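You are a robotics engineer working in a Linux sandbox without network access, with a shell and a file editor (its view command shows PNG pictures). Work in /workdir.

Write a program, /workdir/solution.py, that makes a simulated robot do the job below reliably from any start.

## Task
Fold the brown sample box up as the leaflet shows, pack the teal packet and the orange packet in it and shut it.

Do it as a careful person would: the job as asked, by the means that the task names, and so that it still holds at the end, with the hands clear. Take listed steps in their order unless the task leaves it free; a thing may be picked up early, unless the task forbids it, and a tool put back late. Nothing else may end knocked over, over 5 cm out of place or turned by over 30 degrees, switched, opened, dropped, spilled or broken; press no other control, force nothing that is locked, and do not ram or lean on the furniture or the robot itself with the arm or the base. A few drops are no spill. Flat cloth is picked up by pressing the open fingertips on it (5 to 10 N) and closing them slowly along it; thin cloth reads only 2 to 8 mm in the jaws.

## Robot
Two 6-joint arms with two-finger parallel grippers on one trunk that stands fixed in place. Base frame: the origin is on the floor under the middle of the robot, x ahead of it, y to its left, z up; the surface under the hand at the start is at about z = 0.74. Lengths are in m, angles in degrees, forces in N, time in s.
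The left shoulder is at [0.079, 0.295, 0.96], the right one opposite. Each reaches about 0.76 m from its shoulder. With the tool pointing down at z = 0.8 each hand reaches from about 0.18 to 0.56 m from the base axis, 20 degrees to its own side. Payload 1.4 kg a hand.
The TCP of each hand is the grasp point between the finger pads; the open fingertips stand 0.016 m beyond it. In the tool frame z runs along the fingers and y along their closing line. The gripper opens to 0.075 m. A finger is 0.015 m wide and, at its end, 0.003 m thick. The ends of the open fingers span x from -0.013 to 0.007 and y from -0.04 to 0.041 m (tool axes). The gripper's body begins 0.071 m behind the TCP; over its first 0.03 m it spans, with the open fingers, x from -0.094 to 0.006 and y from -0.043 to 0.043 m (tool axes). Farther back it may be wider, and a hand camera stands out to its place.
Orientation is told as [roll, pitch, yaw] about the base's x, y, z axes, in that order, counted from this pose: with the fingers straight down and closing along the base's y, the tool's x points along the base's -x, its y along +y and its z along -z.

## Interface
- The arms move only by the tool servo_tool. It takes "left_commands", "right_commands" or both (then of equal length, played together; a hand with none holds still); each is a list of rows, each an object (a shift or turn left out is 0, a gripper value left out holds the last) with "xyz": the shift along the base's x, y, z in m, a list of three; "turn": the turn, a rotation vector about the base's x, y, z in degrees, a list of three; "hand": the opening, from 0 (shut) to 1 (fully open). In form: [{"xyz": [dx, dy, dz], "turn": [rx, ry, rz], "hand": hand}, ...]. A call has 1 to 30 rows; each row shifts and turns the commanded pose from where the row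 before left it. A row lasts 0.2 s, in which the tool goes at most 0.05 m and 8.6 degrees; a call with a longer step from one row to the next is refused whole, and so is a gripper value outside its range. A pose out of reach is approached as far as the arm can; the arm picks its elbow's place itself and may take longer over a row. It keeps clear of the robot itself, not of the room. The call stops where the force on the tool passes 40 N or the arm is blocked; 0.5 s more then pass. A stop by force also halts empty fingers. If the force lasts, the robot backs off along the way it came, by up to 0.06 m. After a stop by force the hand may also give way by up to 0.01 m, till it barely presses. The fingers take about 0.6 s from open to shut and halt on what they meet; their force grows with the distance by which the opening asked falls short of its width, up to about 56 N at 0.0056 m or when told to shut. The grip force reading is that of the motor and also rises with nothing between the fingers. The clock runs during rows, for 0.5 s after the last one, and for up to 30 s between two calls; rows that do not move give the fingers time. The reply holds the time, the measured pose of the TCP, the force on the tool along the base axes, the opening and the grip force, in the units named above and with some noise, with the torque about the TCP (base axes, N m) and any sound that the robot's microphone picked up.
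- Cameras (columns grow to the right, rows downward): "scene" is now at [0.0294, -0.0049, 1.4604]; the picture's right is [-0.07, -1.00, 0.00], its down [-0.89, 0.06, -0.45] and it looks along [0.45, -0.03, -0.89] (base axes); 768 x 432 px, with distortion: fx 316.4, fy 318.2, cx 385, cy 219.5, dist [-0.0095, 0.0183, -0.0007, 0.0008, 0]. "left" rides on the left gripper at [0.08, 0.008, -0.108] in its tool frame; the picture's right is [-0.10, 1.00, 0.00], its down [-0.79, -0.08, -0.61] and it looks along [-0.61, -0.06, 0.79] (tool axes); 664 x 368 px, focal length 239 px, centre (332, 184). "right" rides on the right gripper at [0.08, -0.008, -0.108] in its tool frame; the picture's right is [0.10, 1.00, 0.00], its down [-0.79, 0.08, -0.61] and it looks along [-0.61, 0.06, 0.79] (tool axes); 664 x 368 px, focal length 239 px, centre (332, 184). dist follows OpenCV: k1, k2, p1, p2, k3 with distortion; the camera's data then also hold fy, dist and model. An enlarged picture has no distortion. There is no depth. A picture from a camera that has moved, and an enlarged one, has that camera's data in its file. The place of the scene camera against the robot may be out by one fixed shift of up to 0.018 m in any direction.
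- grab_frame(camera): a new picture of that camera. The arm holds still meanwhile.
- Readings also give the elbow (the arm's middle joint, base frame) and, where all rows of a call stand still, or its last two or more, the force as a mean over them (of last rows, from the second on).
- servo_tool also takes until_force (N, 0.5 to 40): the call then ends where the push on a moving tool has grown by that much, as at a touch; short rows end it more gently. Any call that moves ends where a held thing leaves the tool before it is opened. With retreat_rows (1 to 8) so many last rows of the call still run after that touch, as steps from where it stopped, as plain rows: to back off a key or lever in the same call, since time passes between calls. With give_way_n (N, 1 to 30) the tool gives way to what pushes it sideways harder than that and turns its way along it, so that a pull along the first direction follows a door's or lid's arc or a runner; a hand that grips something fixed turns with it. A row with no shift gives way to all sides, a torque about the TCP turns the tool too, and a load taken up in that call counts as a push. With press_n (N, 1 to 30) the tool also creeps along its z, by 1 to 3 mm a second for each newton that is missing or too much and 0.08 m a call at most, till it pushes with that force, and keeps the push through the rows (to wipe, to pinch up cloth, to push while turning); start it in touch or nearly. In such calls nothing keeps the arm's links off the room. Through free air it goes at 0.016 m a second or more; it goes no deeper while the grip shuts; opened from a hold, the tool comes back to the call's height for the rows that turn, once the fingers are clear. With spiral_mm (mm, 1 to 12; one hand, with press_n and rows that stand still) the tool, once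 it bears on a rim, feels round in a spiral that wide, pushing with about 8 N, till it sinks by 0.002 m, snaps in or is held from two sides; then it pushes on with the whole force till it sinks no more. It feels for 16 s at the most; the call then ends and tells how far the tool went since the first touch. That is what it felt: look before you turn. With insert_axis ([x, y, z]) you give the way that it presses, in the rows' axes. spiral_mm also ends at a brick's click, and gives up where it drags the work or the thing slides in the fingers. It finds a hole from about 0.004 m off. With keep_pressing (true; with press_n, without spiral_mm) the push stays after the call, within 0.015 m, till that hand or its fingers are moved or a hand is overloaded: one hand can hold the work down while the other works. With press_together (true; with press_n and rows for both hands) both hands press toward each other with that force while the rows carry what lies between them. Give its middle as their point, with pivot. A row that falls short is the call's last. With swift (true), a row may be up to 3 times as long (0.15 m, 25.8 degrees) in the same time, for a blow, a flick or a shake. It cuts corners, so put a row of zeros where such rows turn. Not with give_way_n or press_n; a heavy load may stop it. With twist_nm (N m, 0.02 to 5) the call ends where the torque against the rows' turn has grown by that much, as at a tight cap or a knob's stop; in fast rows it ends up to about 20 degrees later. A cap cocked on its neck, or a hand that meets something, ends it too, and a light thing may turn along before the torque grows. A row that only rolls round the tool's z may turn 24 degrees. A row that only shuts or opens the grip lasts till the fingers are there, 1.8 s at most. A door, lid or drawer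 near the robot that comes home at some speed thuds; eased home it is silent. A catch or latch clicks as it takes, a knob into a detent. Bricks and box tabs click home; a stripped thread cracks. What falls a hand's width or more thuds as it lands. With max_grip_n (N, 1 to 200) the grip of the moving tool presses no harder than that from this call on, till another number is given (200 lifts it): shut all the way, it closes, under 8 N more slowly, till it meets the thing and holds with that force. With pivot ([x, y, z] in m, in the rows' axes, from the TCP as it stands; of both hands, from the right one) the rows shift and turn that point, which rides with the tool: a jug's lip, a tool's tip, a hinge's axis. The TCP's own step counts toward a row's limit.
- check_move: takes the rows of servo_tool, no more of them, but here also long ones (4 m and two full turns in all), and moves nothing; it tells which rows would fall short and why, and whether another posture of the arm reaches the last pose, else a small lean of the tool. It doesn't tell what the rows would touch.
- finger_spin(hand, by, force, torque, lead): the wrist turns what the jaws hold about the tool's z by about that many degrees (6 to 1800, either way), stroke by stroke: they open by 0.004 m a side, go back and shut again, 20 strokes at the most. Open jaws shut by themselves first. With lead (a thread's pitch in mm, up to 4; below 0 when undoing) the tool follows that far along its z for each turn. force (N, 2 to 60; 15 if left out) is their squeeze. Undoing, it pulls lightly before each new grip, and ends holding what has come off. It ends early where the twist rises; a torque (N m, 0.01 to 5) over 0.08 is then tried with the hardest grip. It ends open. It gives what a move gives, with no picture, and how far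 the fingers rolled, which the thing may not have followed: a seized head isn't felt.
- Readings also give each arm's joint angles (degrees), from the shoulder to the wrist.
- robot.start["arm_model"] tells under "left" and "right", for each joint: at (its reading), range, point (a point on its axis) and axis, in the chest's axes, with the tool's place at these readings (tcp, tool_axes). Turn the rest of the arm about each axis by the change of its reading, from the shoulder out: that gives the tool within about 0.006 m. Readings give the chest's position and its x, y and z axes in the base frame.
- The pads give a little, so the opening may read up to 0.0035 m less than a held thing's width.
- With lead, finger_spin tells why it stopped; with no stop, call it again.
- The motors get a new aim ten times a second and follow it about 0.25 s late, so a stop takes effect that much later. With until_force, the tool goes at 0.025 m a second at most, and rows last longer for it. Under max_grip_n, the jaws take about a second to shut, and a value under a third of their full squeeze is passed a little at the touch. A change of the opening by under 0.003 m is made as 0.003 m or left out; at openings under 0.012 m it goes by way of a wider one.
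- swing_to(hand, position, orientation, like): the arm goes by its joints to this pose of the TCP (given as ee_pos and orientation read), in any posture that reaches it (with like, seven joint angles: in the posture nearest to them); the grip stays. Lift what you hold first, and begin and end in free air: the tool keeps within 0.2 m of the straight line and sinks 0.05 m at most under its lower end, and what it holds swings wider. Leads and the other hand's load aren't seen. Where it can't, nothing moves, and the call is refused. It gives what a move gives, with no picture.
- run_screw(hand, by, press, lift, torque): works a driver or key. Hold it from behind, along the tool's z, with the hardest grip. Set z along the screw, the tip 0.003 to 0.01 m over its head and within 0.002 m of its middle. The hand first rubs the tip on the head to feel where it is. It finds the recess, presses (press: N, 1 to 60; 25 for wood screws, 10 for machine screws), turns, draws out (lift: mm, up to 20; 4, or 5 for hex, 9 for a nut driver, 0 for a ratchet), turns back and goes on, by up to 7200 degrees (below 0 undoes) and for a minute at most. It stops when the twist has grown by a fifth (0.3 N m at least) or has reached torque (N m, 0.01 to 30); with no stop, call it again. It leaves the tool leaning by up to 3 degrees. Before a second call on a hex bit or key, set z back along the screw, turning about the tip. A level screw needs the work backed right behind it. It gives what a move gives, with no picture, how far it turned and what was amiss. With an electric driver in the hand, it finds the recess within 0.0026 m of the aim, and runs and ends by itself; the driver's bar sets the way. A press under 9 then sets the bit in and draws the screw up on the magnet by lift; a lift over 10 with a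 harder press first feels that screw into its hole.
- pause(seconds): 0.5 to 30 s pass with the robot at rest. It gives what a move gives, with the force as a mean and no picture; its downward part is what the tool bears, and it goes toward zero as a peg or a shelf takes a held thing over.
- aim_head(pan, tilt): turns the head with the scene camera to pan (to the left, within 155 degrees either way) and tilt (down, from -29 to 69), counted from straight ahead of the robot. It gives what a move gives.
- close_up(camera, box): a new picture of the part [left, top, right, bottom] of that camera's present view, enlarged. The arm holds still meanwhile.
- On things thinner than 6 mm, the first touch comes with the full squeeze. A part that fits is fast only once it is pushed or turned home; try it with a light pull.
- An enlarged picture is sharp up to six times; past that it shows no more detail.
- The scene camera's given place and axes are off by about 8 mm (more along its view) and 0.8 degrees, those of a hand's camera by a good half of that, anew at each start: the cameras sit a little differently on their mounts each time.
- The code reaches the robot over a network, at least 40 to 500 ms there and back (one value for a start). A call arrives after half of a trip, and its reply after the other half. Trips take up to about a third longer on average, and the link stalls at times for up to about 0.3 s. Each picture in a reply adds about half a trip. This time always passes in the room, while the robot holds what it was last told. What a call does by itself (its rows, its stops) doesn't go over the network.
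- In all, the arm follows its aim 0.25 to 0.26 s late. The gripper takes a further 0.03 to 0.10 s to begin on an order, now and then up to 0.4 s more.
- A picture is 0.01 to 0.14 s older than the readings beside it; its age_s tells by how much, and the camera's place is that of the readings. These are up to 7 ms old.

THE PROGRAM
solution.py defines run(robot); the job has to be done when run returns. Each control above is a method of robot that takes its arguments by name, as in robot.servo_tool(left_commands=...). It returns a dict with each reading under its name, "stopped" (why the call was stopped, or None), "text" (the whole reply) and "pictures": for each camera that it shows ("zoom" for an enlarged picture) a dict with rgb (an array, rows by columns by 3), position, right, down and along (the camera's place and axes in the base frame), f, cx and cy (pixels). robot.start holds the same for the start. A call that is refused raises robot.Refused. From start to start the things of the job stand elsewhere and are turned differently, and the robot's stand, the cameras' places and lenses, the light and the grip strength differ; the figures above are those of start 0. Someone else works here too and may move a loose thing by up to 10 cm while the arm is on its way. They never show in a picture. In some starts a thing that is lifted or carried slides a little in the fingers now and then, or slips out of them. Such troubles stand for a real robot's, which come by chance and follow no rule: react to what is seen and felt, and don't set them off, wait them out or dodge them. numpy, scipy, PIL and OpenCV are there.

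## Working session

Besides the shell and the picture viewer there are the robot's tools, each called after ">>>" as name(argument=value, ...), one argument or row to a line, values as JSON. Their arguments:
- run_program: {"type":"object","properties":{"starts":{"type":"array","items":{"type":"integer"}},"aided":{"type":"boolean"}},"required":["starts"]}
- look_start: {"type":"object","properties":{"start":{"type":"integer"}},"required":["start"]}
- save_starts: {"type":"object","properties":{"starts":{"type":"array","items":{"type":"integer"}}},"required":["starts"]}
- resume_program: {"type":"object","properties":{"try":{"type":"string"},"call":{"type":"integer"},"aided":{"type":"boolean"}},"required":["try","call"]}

Start 0 reads:
time_s: 0.0
left_ee_pos: [0.3835, 0.2074, 0.9521]
left_orientation: [-0.3, -0.6, -0.2]
left_contact_force: [0.3, 0.8, -0.9]
left_ft_torque: [0.01, -0.02, -0.03]
left_gripper_width: 0.0749
left_grip_force: 0.1
left_joint angles: [14.1, 23.2, 0.0, 82.8, 73.3, 89.9, 13.9]
left_elbow: [0.1799, 0.2703, 1.2029]
right_ee_pos: [0.3282, -0.0749, 0.9519]
right_orientation: [0.0, -1.0, 0.1]
right_contact_force: [0.7, 0.2, 0.3]
right_ft_torque: [0.01, -0.01, -0.01]
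right_gripper_width: 0.0749
right_grip_force: 0.0
right_joint angles: [36.1, 24.5, 0.0, 81.0, 73.7, 90.6, 35.9]
right_elbow: [0.1642, -0.224, 1.1998]
chest position: [0.0001, 0.0, 0.9599]
chest axes: [[1.0, -0.0004, 0.0], [0.0004, 1.0, 0.0], [0.0, 0.0, 1.0]]
head pan, tilt: [-3.7, 63.3]
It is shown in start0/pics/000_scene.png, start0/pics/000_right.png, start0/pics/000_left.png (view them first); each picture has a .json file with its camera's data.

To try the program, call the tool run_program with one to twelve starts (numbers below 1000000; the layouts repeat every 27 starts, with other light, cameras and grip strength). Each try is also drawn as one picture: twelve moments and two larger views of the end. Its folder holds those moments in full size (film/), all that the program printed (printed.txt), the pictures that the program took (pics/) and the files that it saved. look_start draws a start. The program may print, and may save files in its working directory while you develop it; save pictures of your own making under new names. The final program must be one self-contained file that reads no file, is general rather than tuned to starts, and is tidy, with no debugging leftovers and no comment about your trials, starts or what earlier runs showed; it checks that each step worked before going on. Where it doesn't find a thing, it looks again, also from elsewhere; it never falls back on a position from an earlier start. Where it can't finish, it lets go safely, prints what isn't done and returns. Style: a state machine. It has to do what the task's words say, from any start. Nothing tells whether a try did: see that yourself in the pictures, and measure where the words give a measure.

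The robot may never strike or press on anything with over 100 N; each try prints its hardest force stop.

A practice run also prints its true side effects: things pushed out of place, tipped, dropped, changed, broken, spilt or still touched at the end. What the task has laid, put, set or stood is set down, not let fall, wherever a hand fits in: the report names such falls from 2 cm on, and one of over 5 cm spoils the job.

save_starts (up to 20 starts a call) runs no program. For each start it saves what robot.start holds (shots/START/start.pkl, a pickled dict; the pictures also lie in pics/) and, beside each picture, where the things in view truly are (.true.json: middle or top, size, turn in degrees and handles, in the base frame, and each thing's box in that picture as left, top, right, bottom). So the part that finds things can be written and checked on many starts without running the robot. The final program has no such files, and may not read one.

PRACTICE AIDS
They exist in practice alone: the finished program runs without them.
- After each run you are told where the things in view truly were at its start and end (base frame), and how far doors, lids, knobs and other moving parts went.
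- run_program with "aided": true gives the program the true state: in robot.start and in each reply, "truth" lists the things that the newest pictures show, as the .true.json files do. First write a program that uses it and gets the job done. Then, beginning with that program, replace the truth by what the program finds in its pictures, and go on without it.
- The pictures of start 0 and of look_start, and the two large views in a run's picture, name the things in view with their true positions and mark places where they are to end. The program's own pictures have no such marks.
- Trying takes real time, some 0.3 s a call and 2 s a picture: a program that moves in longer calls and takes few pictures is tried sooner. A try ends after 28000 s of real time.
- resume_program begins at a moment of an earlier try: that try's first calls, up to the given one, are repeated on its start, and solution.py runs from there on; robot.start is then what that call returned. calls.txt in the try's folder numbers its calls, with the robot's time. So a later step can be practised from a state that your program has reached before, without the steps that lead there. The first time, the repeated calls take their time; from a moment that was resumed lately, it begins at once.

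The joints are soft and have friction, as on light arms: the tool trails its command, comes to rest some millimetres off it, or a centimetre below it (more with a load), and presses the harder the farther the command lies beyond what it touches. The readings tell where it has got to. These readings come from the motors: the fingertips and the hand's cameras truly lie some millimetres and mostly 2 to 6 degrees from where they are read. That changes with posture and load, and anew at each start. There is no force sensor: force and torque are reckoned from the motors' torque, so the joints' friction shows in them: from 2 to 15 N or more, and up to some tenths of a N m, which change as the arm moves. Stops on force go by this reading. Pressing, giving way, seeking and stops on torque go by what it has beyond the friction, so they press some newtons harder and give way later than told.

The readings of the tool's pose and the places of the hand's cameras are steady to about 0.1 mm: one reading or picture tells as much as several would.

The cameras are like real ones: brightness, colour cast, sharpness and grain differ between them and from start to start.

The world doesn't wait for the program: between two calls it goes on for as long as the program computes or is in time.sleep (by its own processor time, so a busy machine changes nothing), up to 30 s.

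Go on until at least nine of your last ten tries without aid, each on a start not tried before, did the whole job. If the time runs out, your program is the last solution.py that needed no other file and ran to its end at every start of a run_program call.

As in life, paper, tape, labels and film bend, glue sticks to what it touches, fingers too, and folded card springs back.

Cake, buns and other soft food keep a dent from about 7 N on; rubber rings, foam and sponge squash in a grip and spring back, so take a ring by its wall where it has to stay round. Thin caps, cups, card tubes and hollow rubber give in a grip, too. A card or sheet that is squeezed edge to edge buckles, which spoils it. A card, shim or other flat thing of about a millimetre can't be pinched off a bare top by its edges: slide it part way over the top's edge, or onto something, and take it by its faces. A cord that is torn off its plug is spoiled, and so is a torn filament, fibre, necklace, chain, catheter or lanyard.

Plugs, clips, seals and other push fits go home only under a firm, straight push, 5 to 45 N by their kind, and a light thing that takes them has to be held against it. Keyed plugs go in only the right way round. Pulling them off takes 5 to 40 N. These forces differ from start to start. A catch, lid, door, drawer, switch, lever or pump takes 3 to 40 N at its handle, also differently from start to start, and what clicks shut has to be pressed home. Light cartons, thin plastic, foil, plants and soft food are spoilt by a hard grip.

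```bash
cd /workdir; ls -laR . | head -50; cat start0/pics/*.json; nproc; free -g; python3 -V
```

```text
.:
total 16
drwxr-xr-x  4 agent agent 4096 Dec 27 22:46 .
drwxr-xr-x 22 root  root  4096 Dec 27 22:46 ..
drwxr-xr-x  2 agent agent 4096 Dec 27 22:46 pics
drwxr-xr-x  3 agent agent 4096 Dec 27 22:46 start0

./pics:
total 8
drwxr-xr-x 2 agent agent 4096 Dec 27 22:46 .
drwxr-xr-x 4 agent agent 4096 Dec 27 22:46 ..

./start0:
total 12
drwxr-xr-x 3 agent agent 4096 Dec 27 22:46 .
drwxr-xr-x 4 agent agent 4096 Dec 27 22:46 ..
drwxr-xr-x 2 agent agent 4096 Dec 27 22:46 pics

./start0/pics:
total 1168
drwxr-xr-x 2 agent agent   4096 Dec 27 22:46 .
drwxr-xr-x 3 agent agent   4096 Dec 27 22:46 ..
-rw-r--r-- 1 agent agent    196 Jan  1  1970 000_left.json
-rw-r--r-- 1 agent agent 325856 Jan  1  1970 000_left.png
-rw-r--r-- 1 agent agent    198 Jan  1  1970 000_right.json
-rw-r--r-- 1 agent agent 329188 Jan  1  1970 000_right.png
-rw-r--r-- 1 agent agent    278 Jan  1  1970 000_scene.json
-rw-r--r-- 1 agent agent 516036 Jan  1  1970 000_scene.png
{"position": [0.3023, 0.2159, 1.0589], "right": [0.1008, 0.9949, -0.002], "down": [0.78, -0.0777, 0.621], "along": [0.6176, -0.0642, -0.7839], "f": 239.2, "cx": 332.0, "cy": 184.0, "age_s": 0.024}{"position": [0.2454, -0.0828, 1.0594], "right": [-0.0986, 0.9951, 0.0001], "down": [0.7761, 0.0768, 0.626], "along": [0.6229, 0.0618, -0.7799], "f": 239.2, "cx": 332.0, "cy": 184.0, "age_s": 0.045}{"position": [0.0294, -0.0049, 1.4604], "right": [-0.065, -0.9979, 0.0], "down": [-0.8917, 0.0581, -0.4488], "along": [0.4479, -0.0292, -0.8936], "f": 316.4, "cx": 385.0, "cy": 219.5, "fy": 318.2, "dist": [-0.0095, 0.0183, -0.0007, 0.0008, 0], "model": "radial", "age_s": 0.031}2
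               total        used        free      shared  buff/cache   available
Mem:               3           0           3           0           0           3
Swap:              0           0           0
Python 3.13.15
```

View /workdir/start0/pics/000_scene.png

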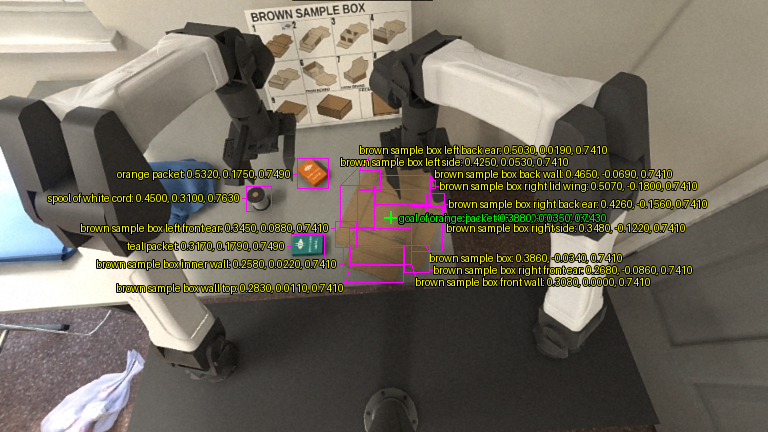

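View /workdir/start0/pics/000_right.png

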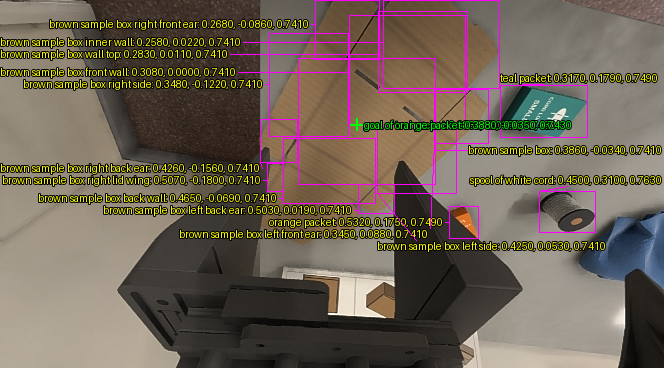

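View /workdir/start0/pics/000_left.png

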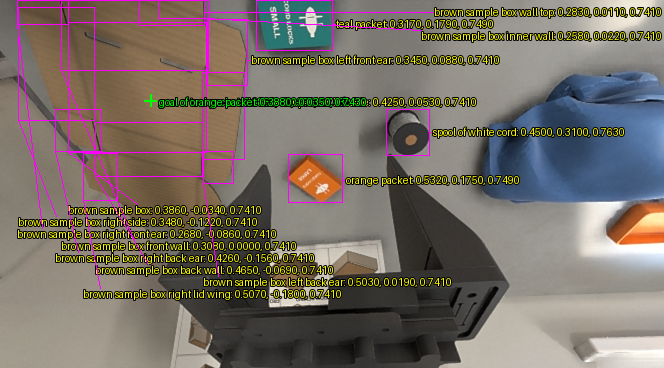

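>>> save_starts(
  starts=[0,1,2,3,4,5,6,7,8,9,10,11,12,13],
)

```text
shots/0: start.pkl, pics/000_scene.true.json, pics/000_right.true.json, pics/000_left.true.json
shots/1: start.pkl, pics/000_scene.true.json, pics/000_right.true.json, pics/000_left.true.json
shots/2: start.pkl, pics/000_scene.true.json, pics/000_right.true.json, pics/000_left.true.json
shots/3: start.pkl, pics/000_scene.true.json, pics/000_right.true.json, pics/000_left.true.json
shots/4: start.pkl, pics/000_scene.true.json, pics/000_right.true.json, pics/000_left.true.json
shots/5: start.pkl, pics/000_scene.true.json, pics/000_right.true.json, pics/000_left.true.json
shots/6: start.pkl, pics/000_scene.true.json, pics/000_right.true.json, pics/000_left.true.json
shots/7: start.pkl, pics/000_scene.true.json, pics/000_right.true.json, pics/000_left.true.json
shots/8: start.pkl, pics/000_scene.true.json, pics/000_right.true.json, pics/000_left.true.json
shots/9: start.pkl, pics/000_scene.true.json, pics/000_right.true.json, pics/000_left.true.json
shots/10: start.pkl, pics/000_scene.true.json, pics/000_right.true.json, pics/000_left.true.json
shots/11: start.pkl, pics/000_scene.true.json, pics/000_right.true.json, pics/000_left.true.json
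shots/12: start.pkl, pics/000_scene.true.json, pics/000_right.true.json, pics/000_left.true.json
shots/13: start.pkl, pics/000_scene.true.json, pics/000_right.true.json, pics/000_left.true.json
```

```bash
cd /workdir; cat > solution.py <<'E'
import numpy as np, pickle
def run(robot):
    s=robot.start
    print({k:v for k,v in s.items() if k not in('pictures',)})
    r=robot.servo_tool(left_commands=[{"xyz":[-0.005,0.03,0.01]}]*6, right_commands=[{"xyz":[0,-0.04,0.01]}]*7 and [{"xyz":[0,-0.045,0.01]}]*6)
    print(r['text']); print(r.keys(), r['pictures'].keys())
    r=robot.aim_head(pan=0,tilt=45)
    print(r['text']); print(r.keys(), r['pictures'].keys())
    r=robot.grab_frame(camera='scene')
    print(r['text'])
    r=robot.close_up(camera='scene',box=[230,80,450,260])
    print(r['text'])
E
```

```text
(no output)
```

>>> run_program(
  starts=[0],
  aided=true,
)

```text
start 0: the program ran to its end; ended at 4 s after 4 calls; force stops 0; side effects: none; picture: runs/002_start0/film.png
truly, at the start (base frame, m): brown sample box middle [0.386, -0.034, 0.741], turned -114.0 degrees; teal packet middle [0.317, 0.179, 0.749], turned -1.0 degrees; brown sample box inside top [0.388, -0.035, 0.743], turned -114.0 degrees; orange packet middle [0.532, 0.175, 0.749], turned -48.0 degrees; brown sample box right side middle [0.348, -0.122, 0.741], turned to -0.0 degrees (shut 90.0, open 0.0); brown sample box right front ear middle [0.268, -0.086, 0.741], turned to -0.0 degrees (shut 90.0, open 0.0); spool of white cord middle [0.45, 0.31, 0.763], turned 180.0 degrees; brown sample box front wall middle [0.308, 0.0, 0.741], turned to -0.0 degrees (shut 90.0, open 0.0); brown sample box wall top middle [0.283, 0.011, 0.741], turned to -0.0 degrees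 (shut 90.0, open 0.0); brown sample box right back ear middle [0.426, -0.156, 0.741], turned to 0.0 degrees (shut 90.0, open 0.0); brown sample box inner wall middle [0.258, 0.022, 0.741], turned to 0.0 degrees (shut 90.0, open 0.0); brown sample box left front ear middle [0.345, 0.088, 0.741], turned to -0.0 degrees (shut 90.0, open 0.0); brown sample box back wall middle [0.465, -0.069, 0.741], turned to -0.0 degrees (shut 90.0, open 0.0); brown sample box left side middle [0.425, 0.053, 0.741], turned to -0.0 degrees (shut 90.0, open 0.0); brown sample box left back ear middle [0.503, 0.019, 0.741], turned to 0.0 degrees (shut 90.0, open 0.0); brown sample box right lid wing middle [0.507, -0.18, 0.741], turned to 0.0 degrees (shut 90.0, open 0.0)
truly, at the end (base frame, m): brown sample box middle [0.386, -0.034, 0.741], turned -114.0 degrees; teal packet middle [0.317, 0.179, 0.749], turned -1.0 degrees; brown sample box inside top [0.388, -0.035, 0.743], turned -114.0 degrees; orange packet middle [0.532, 0.175, 0.749], turned -48.0 degrees; spool of white cord middle [0.45, 0.31, 0.763], turned 180.0 degrees; blue shorts middle [0.494, 0.58, 0.773], its own corners (two of the hem, then the upper outer ends) [[0.449, 0.591, 0.741], [0.457, 0.462, 0.741], [0.562, 0.462, 0.746], [0.587, 0.611, 0.742]], the middle of its top edge [0.514, 0.505, 0.741], 18% lying open; brown sample box right back ear middle [0.426, -0.156, 0.741], turned to 0.0 degrees (shut 90.0, open 0.0); brown sample box right side middle [0.348, -0.122, 0.741], turned to -0.0 degrees (shut 90.0, open 0.0); brown sample box right lid wing middle [0.507, -0.18, 0.741], turned to 0.0 degrees (shut 90.0, open 0.0); brown sample box right front ear middle [0.268, -0.086, 0.741], turned to -0.0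 degrees (shut 90.0, open 0.0); brown sample box left front ear middle [0.345, 0.088, 0.741], turned to -0.0 degrees (shut 90.0, open 0.0); brown sample box back wall middle [0.465, -0.069, 0.741], turned to -0.0 degrees (shut 90.0, open 0.0); brown sample box lid middle [0.539, -0.101, 0.741], turned to -0.0 degrees (shut 90.0, open 0.0); brown sample box left side middle [0.425, 0.053, 0.741], turned to -0.0 degrees (shut 90.0, open 0.0); brown sample box front wall middle [0.308, 0.0, 0.741], turned to -0.0 degrees (shut 90.0, open 0.0); brown sample box lid flap middle [0.608, -0.132, 0.741], turned to 0.0 degrees (shut 90.0, open 0.0)
truly, parts that move: brown sample box right side turns from 90 (shut) to 0 (open) degrees: -0 at the start, -0 to -0 on the way, -0 at the end; brown sample box right front ear turns from 90 (shut) to 0 (open) degrees: -0 at the start, -0 to -0 on the way, -0 at the end; brown sample box front wall turns from 90 (shut) to 0 (open) degrees: -0 at the start, -0 to -0 on the way, -0 at the end; brown sample box wall top turns from 90 (shut) to 0 (open) degrees: -0 at the start, -0 to -0 on the way, -0 at the end; brown sample box right back ear turns from 90 (shut) to 0 (open) degrees: 0 at the start, 0 to 0 on the way, 0 at the end; brown sample box inner wall turns from 90 (shut) to 0 (open) degrees: 0 at the start, 0 to 0 on the way, 0 at the end; brown sample box left front ear turns from 90 (shut) to 0 (open) degrees: -0 at the start, -0 to -0 on the way, -0 at the end; brown sample box back wall turns from 90 (shut) to 0 (open) degrees: -0 at the start, -0 to -0 on the way, -0 at the end
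ue: [0.1, -0.08, 0.09]
left_gripper_width: 0.0749
left_grip_force: 0.1
left_joint angles: [-14.6, 17.2, 0.0, 77.5, 84.4, 90.3, -14.5]
left_elbow: [0.1548, 0.325, 1.2122]
right_ee_pos: [0.3295, -0.3438, 1.0114]
right_orientation: [-0.8, -0.9, -0.1]
right_contact_force: [-7.4, 2.7, -5.4]
right_ft_torque: [-0.15, -0.12, -0.1]
right_gripper_width: 0.0749
right_grip_force: 0.1
right_joint angles: [-7.6, 9.2, 0.0, 87.4, 82.4, 90.6, -7.5]
right_elbow: [0.1221, -0.308, 1.2209]
left joints allow a turn about the tool's z of: [100.0, -140.0]
right joints allow a turn about the tool's z of: [130.0, -110.0]
chest position: [0.0001, 0.0, 0.9599]
chest axes: [[1.0, 0.0, 0.0], [0.0, 1.0, 0.0], [0.0, 0.0, 1.0]]
head pan, tilt: [-3.7, 63.3]
dict_keys(['stopped', 'text', 'time_s', 'left_ee_pos', 'left_orientation', 'left_contact_force', 'left_ft_torque', 'left_gripper_width', 'left_grip_force', 'left_joint angles', 'left_elbow', 'right_ee_pos', 'right_orientation', 'right_contact_force', 'right_ft_torque', 'right_gripper_width', 'right_grip_force', 'right_joint angles', 'right_elbow', "left joints allow a turn about the tool's z of", "right joints allow a turn about the tool's z of", 'chest position', 'chest axes', 'head pan, tilt', 'truth', 'pictures']) dict_keys([])
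time_s: 3.4
left_ee_pos: [0.3555, 0.3894, 1.0107]
left_orientation: [0.6, -0.7, 0.2]
left_contact_force: [-2.9, -1.4, -2.0]
left_ft_torque: [0.13, -0.08, 0.06]
left_gripper_width: 0.0749
left_grip_force: 0.0
left_joint angles: [-14.6, 17.3, 0.0, 77.5, 84.4, 90.4, -14.5]
left_elbow: [0.1548, 0.325, 1.2122]
right_ee_pos: [0.3298, -0.3441, 1.0115]
right_orientation: [-0.8, -1.0, -0.2]
right_contact_force: [-3.1, 0.4, -2.9]
right_ft_torque: [-0.08, -0.07, -0.04]
right_gripper_width: 0.0749
right_grip_force: 0.1
right_joint angles: [-7.6, 9.1, 0.0, 87.4, 82.4, 90.7, -7.5]
right_elbow: [0.1209, -0.308, 1.221]
chest position: [0.0001, 0.0, 0.9599]
chest axes: [[1.0, 0.0, 0.0], [0.0, 1.0, 0.0], [0.0, 0.0, 1.0]]
head pan, tilt: [0.0, 45.1]
dict_keys(['stopped', 'text', 'time_s', 'left_ee_pos', 'left_orientation', 'left_contact_force', 'left_ft_torque', 'left_gripper_width', 'left_grip_force', 'left_joint angles', 'left_elbow', 'right_ee_pos', 'right_orientation', 'right_contact_force', 'right_ft_torque', 'right_gripper_width', 'right_grip_force', 'right_joint angles', 'right_elbow', 'chest position', 'chest axes', 'head pan, tilt', 'truth', 'pictures']) dict_keys([])
taken
2.43 times; it has an f, cx and cy of its own
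```

```bash
cd /workdir; find runs -type f | head -50; cat runs/002_start0/printed.txt | head -c 9000; cat runs/002_start0/calls.txt
```

```text
runs/002_start0/film/01_0s.png
runs/002_start0/film/07_4s.png
runs/002_start0/film/05_4s.png
runs/002_start0/film/11_4s.png
runs/002_start0/film/09_4s.png
runs/002_start0/film/04_4s.png
runs/002_start0/film/02_0s.png
runs/002_start0/film/08_4s.png
runs/002_start0/film/00_0s.png
runs/002_start0/film/10_4s.png
runs/002_start0/film/06_4s.png
runs/002_start0/film/03_4s.png
runs/002_start0/calls.txt
runs/002_start0/solution.py
runs/002_start0/printed.txt
runs/002_start0/pics/004_zoom.png
runs/002_start0/pics/000_scene.png
runs/002_start0/pics/000_left.json
runs/002_start0/pics/000_left.png
runs/002_start0/pics/000_scene.json
runs/002_start0/pics/003_scene.json
runs/002_start0/pics/003_scene.png
runs/002_start0/pics/000_right.png
runs/002_start0/pics/004_zoom.json
runs/002_start0/pics/000_right.json
runs/002_start0/film.png
{'stopped': None, 'text': 'time_s: 0.0\nleft_ee_pos: [0.3835, 0.2074, 0.9521]\nleft_orientation: [-0.3, -0.6, -0.2]\nleft_contact_force: [0.3, 0.8, -0.9]\nleft_ft_torque: [0.01, -0.02, -0.03]\nleft_gripper_width: 0.0749\nleft_grip_force: 0.1\nleft_joint angles: [14.1, 23.2, 0.0, 82.8, 73.3, 89.9, 13.9]\nleft_elbow: [0.1799, 0.2703, 1.2029]\nright_ee_pos: [0.3282, -0.0749, 0.9519]\nright_orientation: [0.0, -1.0, 0.1]\nright_contact_force: [0.7, 0.2, 0.3]\nright_ft_torque: [0.01, -0.01, -0.01]\nright_gripper_width: 0.0749\nright_grip_force: 0.0\nright_joint angles: [36.1, 24.5, 0.0, 81.0, 73.7, 90.6, 35.9]\nright_elbow: [0.1642, -0.224, 1.1998]\nchest position: [0.0001, 0.0, 0.9599]\nchest axes: [[1.0, -0.0004, 0.0], [0.0004, 1.0, 0.0], [0.0, 0.0, 1.0]]\nhead pan, tilt: [-3.7, 63.3]', 'time_s': 0.0, 'left_ee_pos':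 [0.3835, 0.2074, 0.9521], 'left_orientation': [-0.3, -0.6, -0.2], 'left_contact_force': [0.3, 0.8, -0.9], 'left_ft_torque': [0.01, -0.02, -0.03], 'left_gripper_width': 0.0749, 'left_grip_force': 0.1, 'left_joint angles': [14.1, 23.2, 0.0, 82.8, 73.3, 89.9, 13.9], 'left_elbow': [0.1799, 0.2703, 1.2029], 'right_ee_pos': [0.3282, -0.0749, 0.9519], 'right_orientation': [0.0, -1.0, 0.1], 'right_contact_force': [0.7, 0.2, 0.3], 'right_ft_torque': [0.01, -0.01, -0.01], 'right_gripper_width': 0.0749, 'right_grip_force': 0.0, 'right_joint angles': [36.1, 24.5, 0.0, 81.0, 73.7, 90.6, 35.9], 'right_elbow': [0.1642, -0.224, 1.1998], 'chest position': [0.0001, 0.0, 0.9599], 'chest axes': [[1.0, -0.0004, 0.0], [0.0004, 1.0, 0.0], [0.0, 0.0, 1.0]], 'head pan, tilt': [-3.7, 63.3], 'truth': [{'name': 'brown sample box', 'centre': [0.386, -0.034, 0.741], 'size': [0.143, 0.123, 0.003], 'yaw': -114.0, 'tilt': 0, 'foot_top_z': [0.74, 0.743]}, {'name': 'teal packet', 'centre': [0.317, 0.179, 0.749], 'size': [0.048, 0.075, 0.018], 'yaw': -1.0, 'tilt': 0, 'foot_top_z': [0.74, 0.758]}, {'name': 'brown sample box inside', 'top': [0.388, -0.035, 0.743], 'size': [0.116, 0.086], 'yaw': -114.0}, {'name': 'orange packet', 'centre': [0.532, 0.175, 0.749], 'size': [0.048, 0.075, 0.018], 'yaw': -48.0, 'tilt': 0, 'foot_top_z': [0.74, 0.758]}, {'name': 'brown sample box right side', 'centre': [0.348, -0.122, 0.741], 'moves': 'turns', 'axis': [-0.91, 0.4, 0.0], 'pivot': [0.358, -0.1, 0.741], 'now': -0.0, 'shut_open': [90.0, 0.0]}, {'name': 'brown sample box right front ear', 'centre': [0.268, -0.086, 0.741], 'handles': [[0.249, -0.073, 0.741]], 'moves': 'turns', 'axis': [0.4, 0.91, 0.0], 'pivot': [0.294, -0.099, 0.741], 'now': -0.0, 'shut_open': [90.0, 0.0]}, {'name': 'spool of white cord', 'centre': [0.45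, 0.31, 0.763], 'size': [0.046, 0.046, 0.046], 'yaw': 180.0, 'tilt': 0, 'foot_top_z': [0.74, 0.786]}, {'name': 'brown sample box front wall', 'centre': [0.308, 0.0, 0.741], 'moves': 'turns', 'axis': [0.4, 0.91, 0.0], 'pivot': [0.33, -0.009, 0.741], 'now': -0.0, 'shut_open': [90.0, 0.0]}, {'name': 'brown sample box wall top', 'centre': [0.283, 0.011, 0.741], 'moves': 'turns', 'axis': [0.4, 0.91, 0.0], 'pivot': [0.286, 0.01, 0.741], 'now': -0.0, 'shut_open': [90.0, 0.0]}, {'name': 'brown sample box right back ear', 'centre': [0.426, -0.156, 0.741], 'handles': [[0.446, -0.16, 0.741]], 'moves': 'turns', 'axis': [-0.4, -0.91, 0.0], 'pivot': [0.401, -0.146, 0.741], 'now': 0.0, 'shut_open': [90.0, 0.0]}, {'name': 'brown sample box inner wall', 'centre': [0.258, 0.022, 0.741], 'handles': [[0.244, 0.029, 0.741]], 'moves': 'turns', 'axis': [0.4, 0.91, 0.0], 'pivot': [0.28, 0.013, 0.741], 'now': 0.0, 'shut_open': [90.0, 0.0]}, {'name': 'brown sample box left front ear', 'centre': [0.345, 0.088, 0.741], 'handles': [[0.32, 0.089, 0.741]], 'moves': 'turns', 'axis': [0.4, 0.91, 0.0], 'pivot': [0.372, 0.077, 0.741], 'now': -0.0, 'shut_open': [90.0, 0.0]}, {'name': 'brown sample box back wall', 'centre': [0.465, -0.069, 0.741], 'moves': 'turns', 'axis': [-0.4, -0.91, 0.0], 'pivot': [0.443, -0.059, 0.741], 'now': -0.0, 'shut_open': [90.0, 0.0]}, {'name': 'brown sample box left side', 'centre': [0.425, 0.053, 0.741], 'moves': 'turns', 'axis': [0.91, -0.4, 0.0], 'pivot': [0.415, 0.031, 0.741], 'now': -0.0, 'shut_open': [90.0, 0.0]}, {'name': 'brown sample box left back ear', 'centre': [0.503, 0.019, 0.741], 'handles': [[0.518, 0.002, 0.741]], 'moves': 'turns', 'axis': [-0.4, -0.91, 0.0], 'pivot': [0.479, 0.03, 0.741], 'now': 0.0, 'shut_open': [90.0, 0.0]}, {'name': 'brown sample box right lid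 wing', 'centre': [0.507, -0.18, 0.741], 'handles': [[0.511, -0.198, 0.741]], 'moves': 'turns', 'axis': [-0.91, 0.4, 0.0], 'pivot': [0.512, -0.163, 0.741], 'now': 0.0, 'shut_open': [90.0, 0.0]}], 'arm_model': {'left': {'at': [14.09, 23.23, 0.0, 82.75, 73.34, 89.91, 13.94], 'range': [[-148.0, 173.0], [-88.0, 118.0], [0.0, 0.0], [2.0, 175.0], [-88.0, 88.0], [2.0, 178.0], [-118.0, 118.0]], 'point': [[0.06, 0.3, -0.0409], [0.0794, 0.2951, 0.0], [0.0794, 0.2951, 0.0], [0.1804, 0.2698, 0.2426], [0.4248, 0.2084, 0.2328], [0.464, 0.1986, 0.1593], [0.4261, 0.208, 0.1236]], 'axis': [[0.0, 0.0, -1.0], [0.2435, 0.9699, 0.0], [0.0, 0.0, 0.0], [0.2435, 0.9699, 0.0], [0.2435, 0.9699, 0.0], [0.9698, -0.2435, 0.0119], [-0.0111, 0.0044, 0.9999]], 'slides': [False, False, False, False, False, False, False], 'tcp': [0.3836, 0.2076, -0.0079], 'tool_axes': [[-0.9999, 0.0026, -0.0112], [0.0027, 1.0, -0.0044], [0.0111, -0.0044, -0.9999]]}, 'right': {'at': [36.06, 24.45, 0.0, 80.95, 73.75, 90.58, 35.94], 'range': [[-148.0, 173.0], [-88.0, 118.0], [0.0, 0.0], [2.0, 175.0], [-88.0, 88.0], [2.0, 178.0], [-118.0, 118.0]], 'point': [[0.06, -0.3, -0.0409], [0.0762, -0.2882, 0.0], [0.0762, -0.2882, 0.0], [0.1645, -0.2239, 0.2403], [0.3683, -0.0755, 0.2331], [0.4012, -0.0516, 0.1597], [0.3699, -0.0748, 0.1238]], 'axis': [[0.0, 0.0, 1.0], [-0.5887, 0.8084, 0.0], [0.0, 0.0, 0.0], [-0.5887, 0.8084, 0.0], [-0.5887, 0.8084, 0.0], [-0.8083, -0.5886, -0.0148], [0.018, 0.0005, -0.9998]], 'slides': [False, False, False, False, False, False, False], 'tcp': [0.3282, -0.0748, -0.008], 'tool_axes': [[-0.9998, -0.002, -0.018], [-0.002, 1.0, 0.0004], [0.018, 0.0005, -0.9998]]}}}
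time_s: 1.9
left_ee_pos: [0.3552, 0.3893, 1.0108]
left_orientation: [0.5, -0.7, 0.1]
left_contact_force: [-1.1, -1.1, -2.5]
left_ft_torque: [0.1, -0.08, 0.09]
left_gripper_width: 0.0749
left_grip_force: 0.1
left_joint angles: [-14.6, 17.2, 0.0, 77.5, 84.4, 90.3, -14.5]
left_elbow: [0.1548, 0.325, 1.2122]
right_ee_pos: [0.3295, -0.3438, 1.0114]
right_orientation: [-0.8, -0.9, -0.1]
right_contact_force: [-7.4, 2.7, -5.4]
right_ft_torque: [-0.15, -0.12, -0.1]
right_gripper_width: 0.0749
right_grip_force: 0.1
right_joint angles: [-7.6, 9.2, 0.0, 87.4, 82.4, 90.6, -7.5]
right_elbow: [0.1221, -0.308, 1.2209]
left joints allow a turn about the tool's z of: [100.0, -140.0]
right joints allow a turn about the tool's z of: [130.0, -110.0]
chest position: [0.0001, 0.0, 0.9599]
chest axes: [[1.0, 0.0, 0.0], [0.0, 1.0, 0.0], [0.0, 0.0, 1.0]]
head pan, tilt: [-3.7, 63.3]
dict_keys(['stopped', 'text', 'time_s', 'left_ee_pos', 'left_orientation', 'left_contact_force', 'left_ft_torque', 'left_gripper_width', 'left_grip_force', 'left_joint angles', 'left_elbow', 'right_ee_pos', 'right_orientation', 'right_contact_force', 'right_ft_torque', 'right_gripper_width', 'right_grip_force', 'right_joint angles', 'right_elbow', "left joints allow a turn about the tool's z of", "right joints allow a turn about the tool's z of", 'chest position', 'chest axes', 'head pan, tilt', 'truth', 'pictures']) dict_keys([])
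time_s: 3.4
left_ee_pos: [0.3555, 0.3894, 1.0107]
left_orientation: [0.6, -0.7, 0.2]
left_contact_force: [-2.9, -1.4, -2.0]
left_ft_torque: [0.13, -0.08, 0.06]
left_gripper_width: 0.0749
left_grip_force: 0.0
left_joint angles: [-14.6, 17.3, 0.0, 77.5, 84.4, 90.4, -14.5]
left_elbow: [0.1548, 0.325, 1.2122]
right_ee_pos: [0.3298, -0.3441, 1.0115]
right_orientation: [-0.8, -1.0, -0.2]
right_contact_force: [-3.1, 0.4, -2.9]
right_ft_torque: [-0.08, -0.07, -0.04]
right_gripper_width: 0.0749
right_grip_force: 0.1
right_joint angles: [-7.6, 9.1, 0.0, 87.4, 82.4, 90.7, -7.5]
right_elbow: [0.1209, -0.308, 1.221]
chest position: [0.0001, 0.0, 0.9599]
chest axes: [[1.0, 0.0, 0.0], [0.0, 1.0, 0.0], [0.0, 0.0, 1.0]]
head pan, tilt: [0.0, 45.1]
dict_keys(['stopped', 'text', 'time_s', 'left_ee_pos', 'left_orientation', 'left_contact_force', 'left_ft_torque', 'left_gripper_width', 'left_grip_force', 'left_joint angles', 'left_elbow', 'right_ee_pos', 'right_orientation', 'right_contact_force', 'right_ft_torque', 'right_gripper_width', 'right_grip_force', 'right_joint angles', 'right_elbow', 'chest position', 'chest axes', 'head pan, tilt', 'truth', 'pictures']) dict_keys([])
taken
2.43 times; it has an f, cx and cy of its own
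1 1.9 s servo_tool
2 3.4 s aim_head
3 3.7 s grab_frame
4 4.2 s close_up
```

View /workdir/runs/002_start0/pics/004_zoom.png

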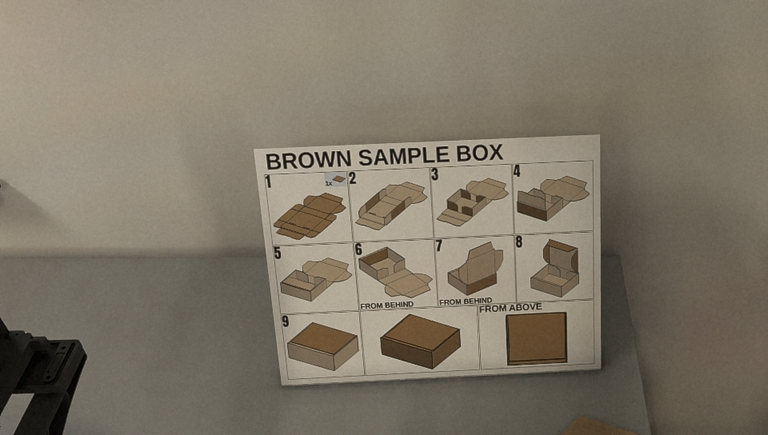

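View /workdir/runs/002_start0/pics/003_scene.png

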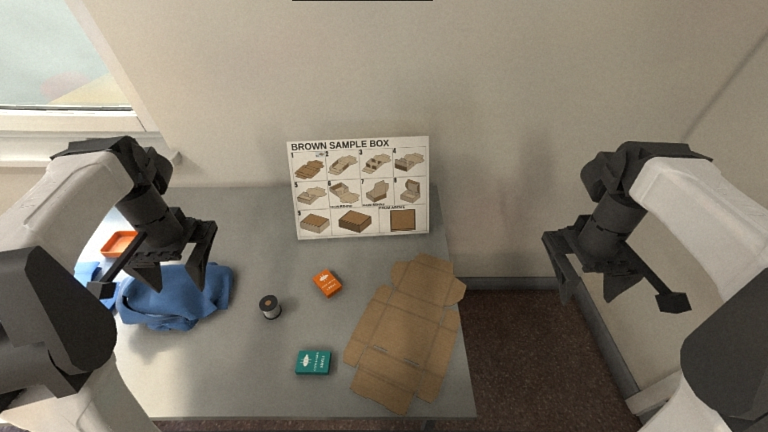

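View /workdir/runs/002_start0/film.png

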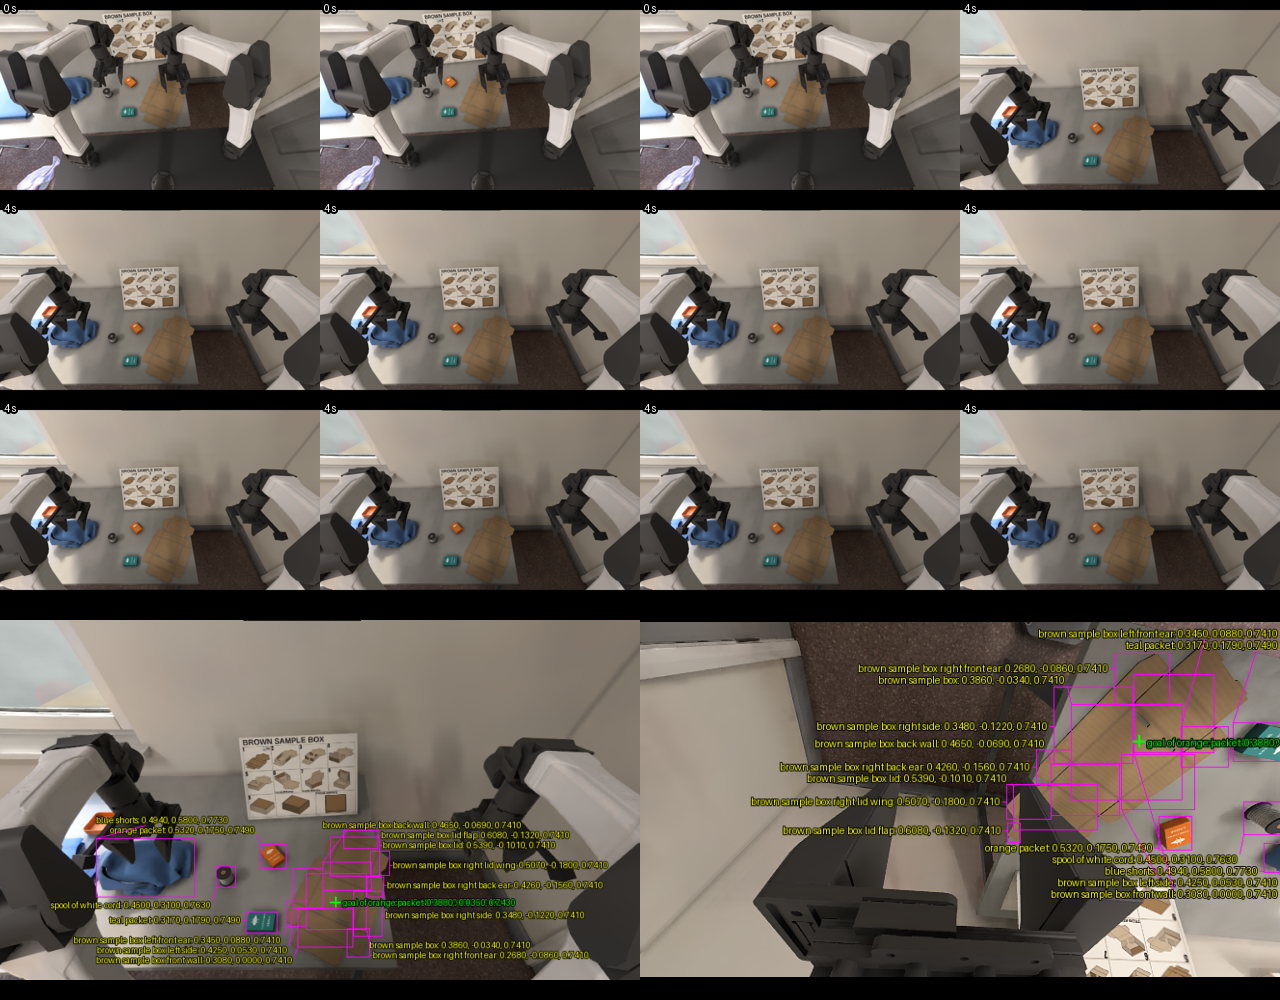

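```bash
cd /workdir; cat > solution.py <<'E'
import numpy as np, pickle
def run(robot):
    r=robot.servo_tool(left_commands=[{"xyz":[-0.005,0.03,0.01]}]*6, right_commands=[{"xyz":[0,-0.045,0.01]}]*6)
    r=robot.aim_head(pan=0,tilt=45)
    for b in ([290,145,365,187],[355,145,430,187],[290,175,365,217],[355,172,430,214],[295,200,430,240],[335,245,480,335],[335,330,480,420]):
        r=robot.close_up(camera='scene',box=b)
        print(r['text'])
    print(r['truth'])
    # hand camera close to leaflet
    r=robot.swing_to(hand='left',position=[0.56,0.04,0.93],orientation=[0,-25,0])
    print(r['text'])
    r=robot.grab_frame(camera='left')
E
```

```text
(no output)
```

>>> run_program(
  starts=[0],
  aided=true,
)

```text
start 0: the program crashed; ended at 7 s after 10 calls; force stops 0; side effects: none; picture: runs/003_start0/film.png
truly, at the start (base frame, m): brown sample box middle [0.386, -0.034, 0.741], turned -114.0 degrees; teal packet middle [0.317, 0.179, 0.749], turned -1.0 degrees; brown sample box inside top [0.388, -0.035, 0.743], turned -114.0 degrees; orange packet middle [0.532, 0.175, 0.749], turned -48.0 degrees; brown sample box right side middle [0.348, -0.122, 0.741], turned to -0.0 degrees (shut 90.0, open 0.0); brown sample box right front ear middle [0.268, -0.086, 0.741], turned to -0.0 degrees (shut 90.0, open 0.0); spool of white cord middle [0.45, 0.31, 0.763], turned 180.0 degrees; brown sample box front wall middle [0.308, 0.0, 0.741], turned to -0.0 degrees (shut 90.0, open 0.0); brown sample box wall top middle [0.283, 0.011, 0.741], turned to -0.0 degrees (shut 90.0, open 0.0); brown sample box right back ear middle [0.426, -0.156, 0.741], turned to 0.0 degrees (shut 90.0, open 0.0); brown sample box inner wall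 middle [0.258, 0.022, 0.741], turned to 0.0 degrees (shut 90.0, open 0.0); brown sample box left front ear middle [0.345, 0.088, 0.741], turned to -0.0 degrees (shut 90.0, open 0.0); brown sample box back wall middle [0.465, -0.069, 0.741], turned to -0.0 degrees (shut 90.0, open 0.0); brown sample box left side middle [0.425, 0.053, 0.741], turned to -0.0 degrees (shut 90.0, open 0.0); brown sample box left back ear middle [0.503, 0.019, 0.741], turned to 0.0 degrees (shut 90.0, open 0.0); brown sample box right lid wing middle [0.507, -0.18, 0.741], turned to 0.0 degrees (shut 90.0, open 0.0)
truly, at the end (base frame, m): brown sample box middle [0.386, -0.034, 0.741], turned -114.0 degrees; teal packet middle [0.317, 0.179, 0.749], turned -1.0 degrees; brown sample box inside top [0.388, -0.035, 0.743], turned -114.0 degrees; orange packet middle [0.532, 0.175, 0.749], turned -48.0 degrees; spool of white cord middle [0.45, 0.31, 0.763], turned 180.0 degrees; blue shorts middle [0.494, 0.58, 0.773], its own corners (two of the hem, then the upper outer ends) [[0.449, 0.591, 0.741], [0.457, 0.462, 0.741], [0.562, 0.462, 0.746], [0.587, 0.611, 0.742]], the middle of its top edge [0.514, 0.505, 0.741], 18% lying open; brown sample box right back ear middle [0.426, -0.156, 0.741], turned to 0.0 degrees (shut 90.0, open 0.0); brown sample box right side middle [0.348, -0.122, 0.741], turned to -0.0 degrees (shut 90.0, open 0.0); brown sample box right lid wing middle [0.507, -0.18, 0.741], turned to 0.0 degrees (shut 90.0, open 0.0); brown sample box right front ear middle [0.268, -0.086, 0.741], turned to -0.0 degrees (shut 90.0, open 0.0); brown sample box left front ear middle [0.345, 0.088, 0.741], turned to -0.0 degrees (shut 90.0, open 0.0); brown sample box back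 wall middle [0.465, -0.069, 0.741], turned to -0.0 degrees (shut 90.0, open 0.0); brown sample box lid middle [0.539, -0.101, 0.741], turned to -0.0 degrees (shut 90.0, open 0.0); brown sample box left side middle [0.425, 0.053, 0.741], turned to -0.0 degrees (shut 90.0, open 0.0); brown sample box front wall middle [0.308, 0.0, 0.741], turned to -0.0 degrees (shut 90.0, open 0.0); brown sample box lid flap middle [0.608, -0.132, 0.741], turned to 0.0 degrees (shut 90.0, open 0.0)
truly, parts that move: brown sample box right side turns from 90 (shut) to 0 (open) degrees: -0 at the start, -0 to -0 on the way, -0 at the end; brown sample box right front ear turns from 90 (shut) to 0 (open) degrees: -0 at the start, -0 to -0 on the way, -0 at the end; brown sample box front wall turns from 90 (shut) to 0 (open) degrees: -0 at the start, -0 to -0 on the way, -0 at the end; brown sample box wall top turns from 90 (shut) to 0 (open) degrees: -0 at the start, -0 to -0 on the way, -0 at the end; brown sample box right back ear turns from 90 (shut) to 0 (open) degrees: 0 at the start, 0 to 0 on the way, 0 at the end; brown sample box inner wall turns from 90 (shut) to 0 (open) degrees: 0 at the start, 0 to 0 on the way, 0 at the end; brown sample box left front ear turns from 90 (shut) to 0 (open) degrees: -0 at the start, -0 to -0 on the way, -0 at the end; brown sample box back wall turns from 90 (shut) to 0 (open) degrees: -0 at the start, -0 to -0 on the way, -0 at the end
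'shut_open': [90.0, 0.0]}, {'name': 'brown sample box right side', 'centre': [0.348, -0.122, 0.741], 'moves': 'turns', 'axis': [-0.91, 0.4, 0.0], 'pivot': [0.358, -0.1, 0.741], 'now': -0.0, 'shut_open': [90.0, 0.0]}, {'name': 'brown sample box right lid wing', 'centre': [0.507, -0.18, 0.741], 'handles': [[0.511, -0.198, 0.741]], 'moves': 'turns', 'axis': [-0.91, 0.4, 0.0], 'pivot': [0.512, -0.163, 0.741], 'now': 0.0, 'shut_open': [90.0, 0.0]}, {'name': 'brown sample box right front ear', 'centre': [0.268, -0.086, 0.741], 'handles': [[0.249, -0.073, 0.741]], 'moves': 'turns', 'axis': [0.4, 0.91, 0.0], 'pivot': [0.294, -0.099, 0.741], 'now': -0.0, 'shut_open': [90.0, 0.0]}, {'name': 'brown sample box left front ear', 'centre': [0.345, 0.088, 0.741], 'handles': [[0.32, 0.089, 0.741]], 'moves': 'turns', 'axis': [0.4, 0.91, 0.0], 'pivot': [0.372, 0.077, 0.741], 'now': -0.0, 'shut_open': [90.0, 0.0]}, {'name': 'brown sample box back wall', 'centre': [0.465, -0.069, 0.741], 'moves': 'turns', 'axis': [-0.4, -0.91, 0.0], 'pivot': [0.443, -0.059, 0.741], 'now': -0.0, 'shut_open': [90.0, 0.0]}, {'name': 'brown sample box lid', 'centre': [0.539, -0.101, 0.741], 'moves': 'turns', 'axis': [-0.4, -0.91, 0.0], 'pivot': [0.487, -0.078, 0.741], 'now': -0.0, 'shut_open': [90.0, 0.0]}, {'name': 'brown sample box left side', 'centre': [0.425, 0.053, 0.741], 'moves': 'turns', 'axis': [0.91, -0.4, 0.0], 'pivot': [0.415, 0.031, 0.741], 'now': -0.0, 'shut_open': [90.0, 0.0]}, {'name': 'brown sample box front wall', 'centre': [0.308, 0.0, 0.741], 'moves': 'turns', 'axis': [0.4, 0.91, 0.0], 'pivot': [0.33, -0.009, 0.741], 'now': -0.0, 'shut_open': [90.0, 0.0]}, {'name': 'brown sample box lid flap', 'centre': [0.608, -0.132, 0.741], 'handles': [[0.619, -0.137, 0.741]], 'moves': 'turns', 'axis': [-0.4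, -0.91, 0.0], 'pivot': [0.59, -0.124, 0.741], 'now': 0.0, 'shut_open': [90.0, 0.0]}]
Traceback (most recent call last):
  File "solution.py", line 10, in run
    r=robot.swing_to(hand='left',position=[0.56,0.04,0.93],orientation=[0,-25,0])
Refused: it found no way there; nothing moved
```

```bash
cd /workdir; ls runs/003_start0/pics; cat > mont.py <<'E'
import sys
from PIL import Image
def mont(files,out,cols=2,scale=1.0):
    ims=[Image.open(f).convert('RGB') for f in files]
    ims=[i.resize((int(i.width*scale),int(i.height*scale)),Image.LANCZOS) for i in ims]
    w=max(i.width for i in ims);h=max(i.height for i in ims)
    rows=(len(ims)+cols-1)//cols
    M=Image.new('RGB',(w*cols,h*rows))
    for k,i in enumerate(ims): M.paste(i,((k%cols)*w,(k//cols)*h))
    M.save(out)
if __name__=='__main__':
    mont(sys.argv[4:],sys.argv[1],int(sys.argv[2]),float(sys.argv[3]))
E
python3 mont.py pics/m.png 2 1 runs/003_start0/pics/00[3-6]_zoom.png; python3 mont.py pics/m2.png 2 1 runs/003_start0/pics/00[7-9]_zoom.png
```

```text
000_left.json
000_left.png
000_right.json
000_right.png
000_scene.json
000_scene.png
003_zoom.json
003_zoom.png
004_zoom.json
004_zoom.png
005_zoom.json
005_zoom.png
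006_zoom.json
006_zoom.png
008_zoom.json
008_zoom.png
009_zoom.json
009_zoom.png
010_zoom.json
010_zoom.png
```

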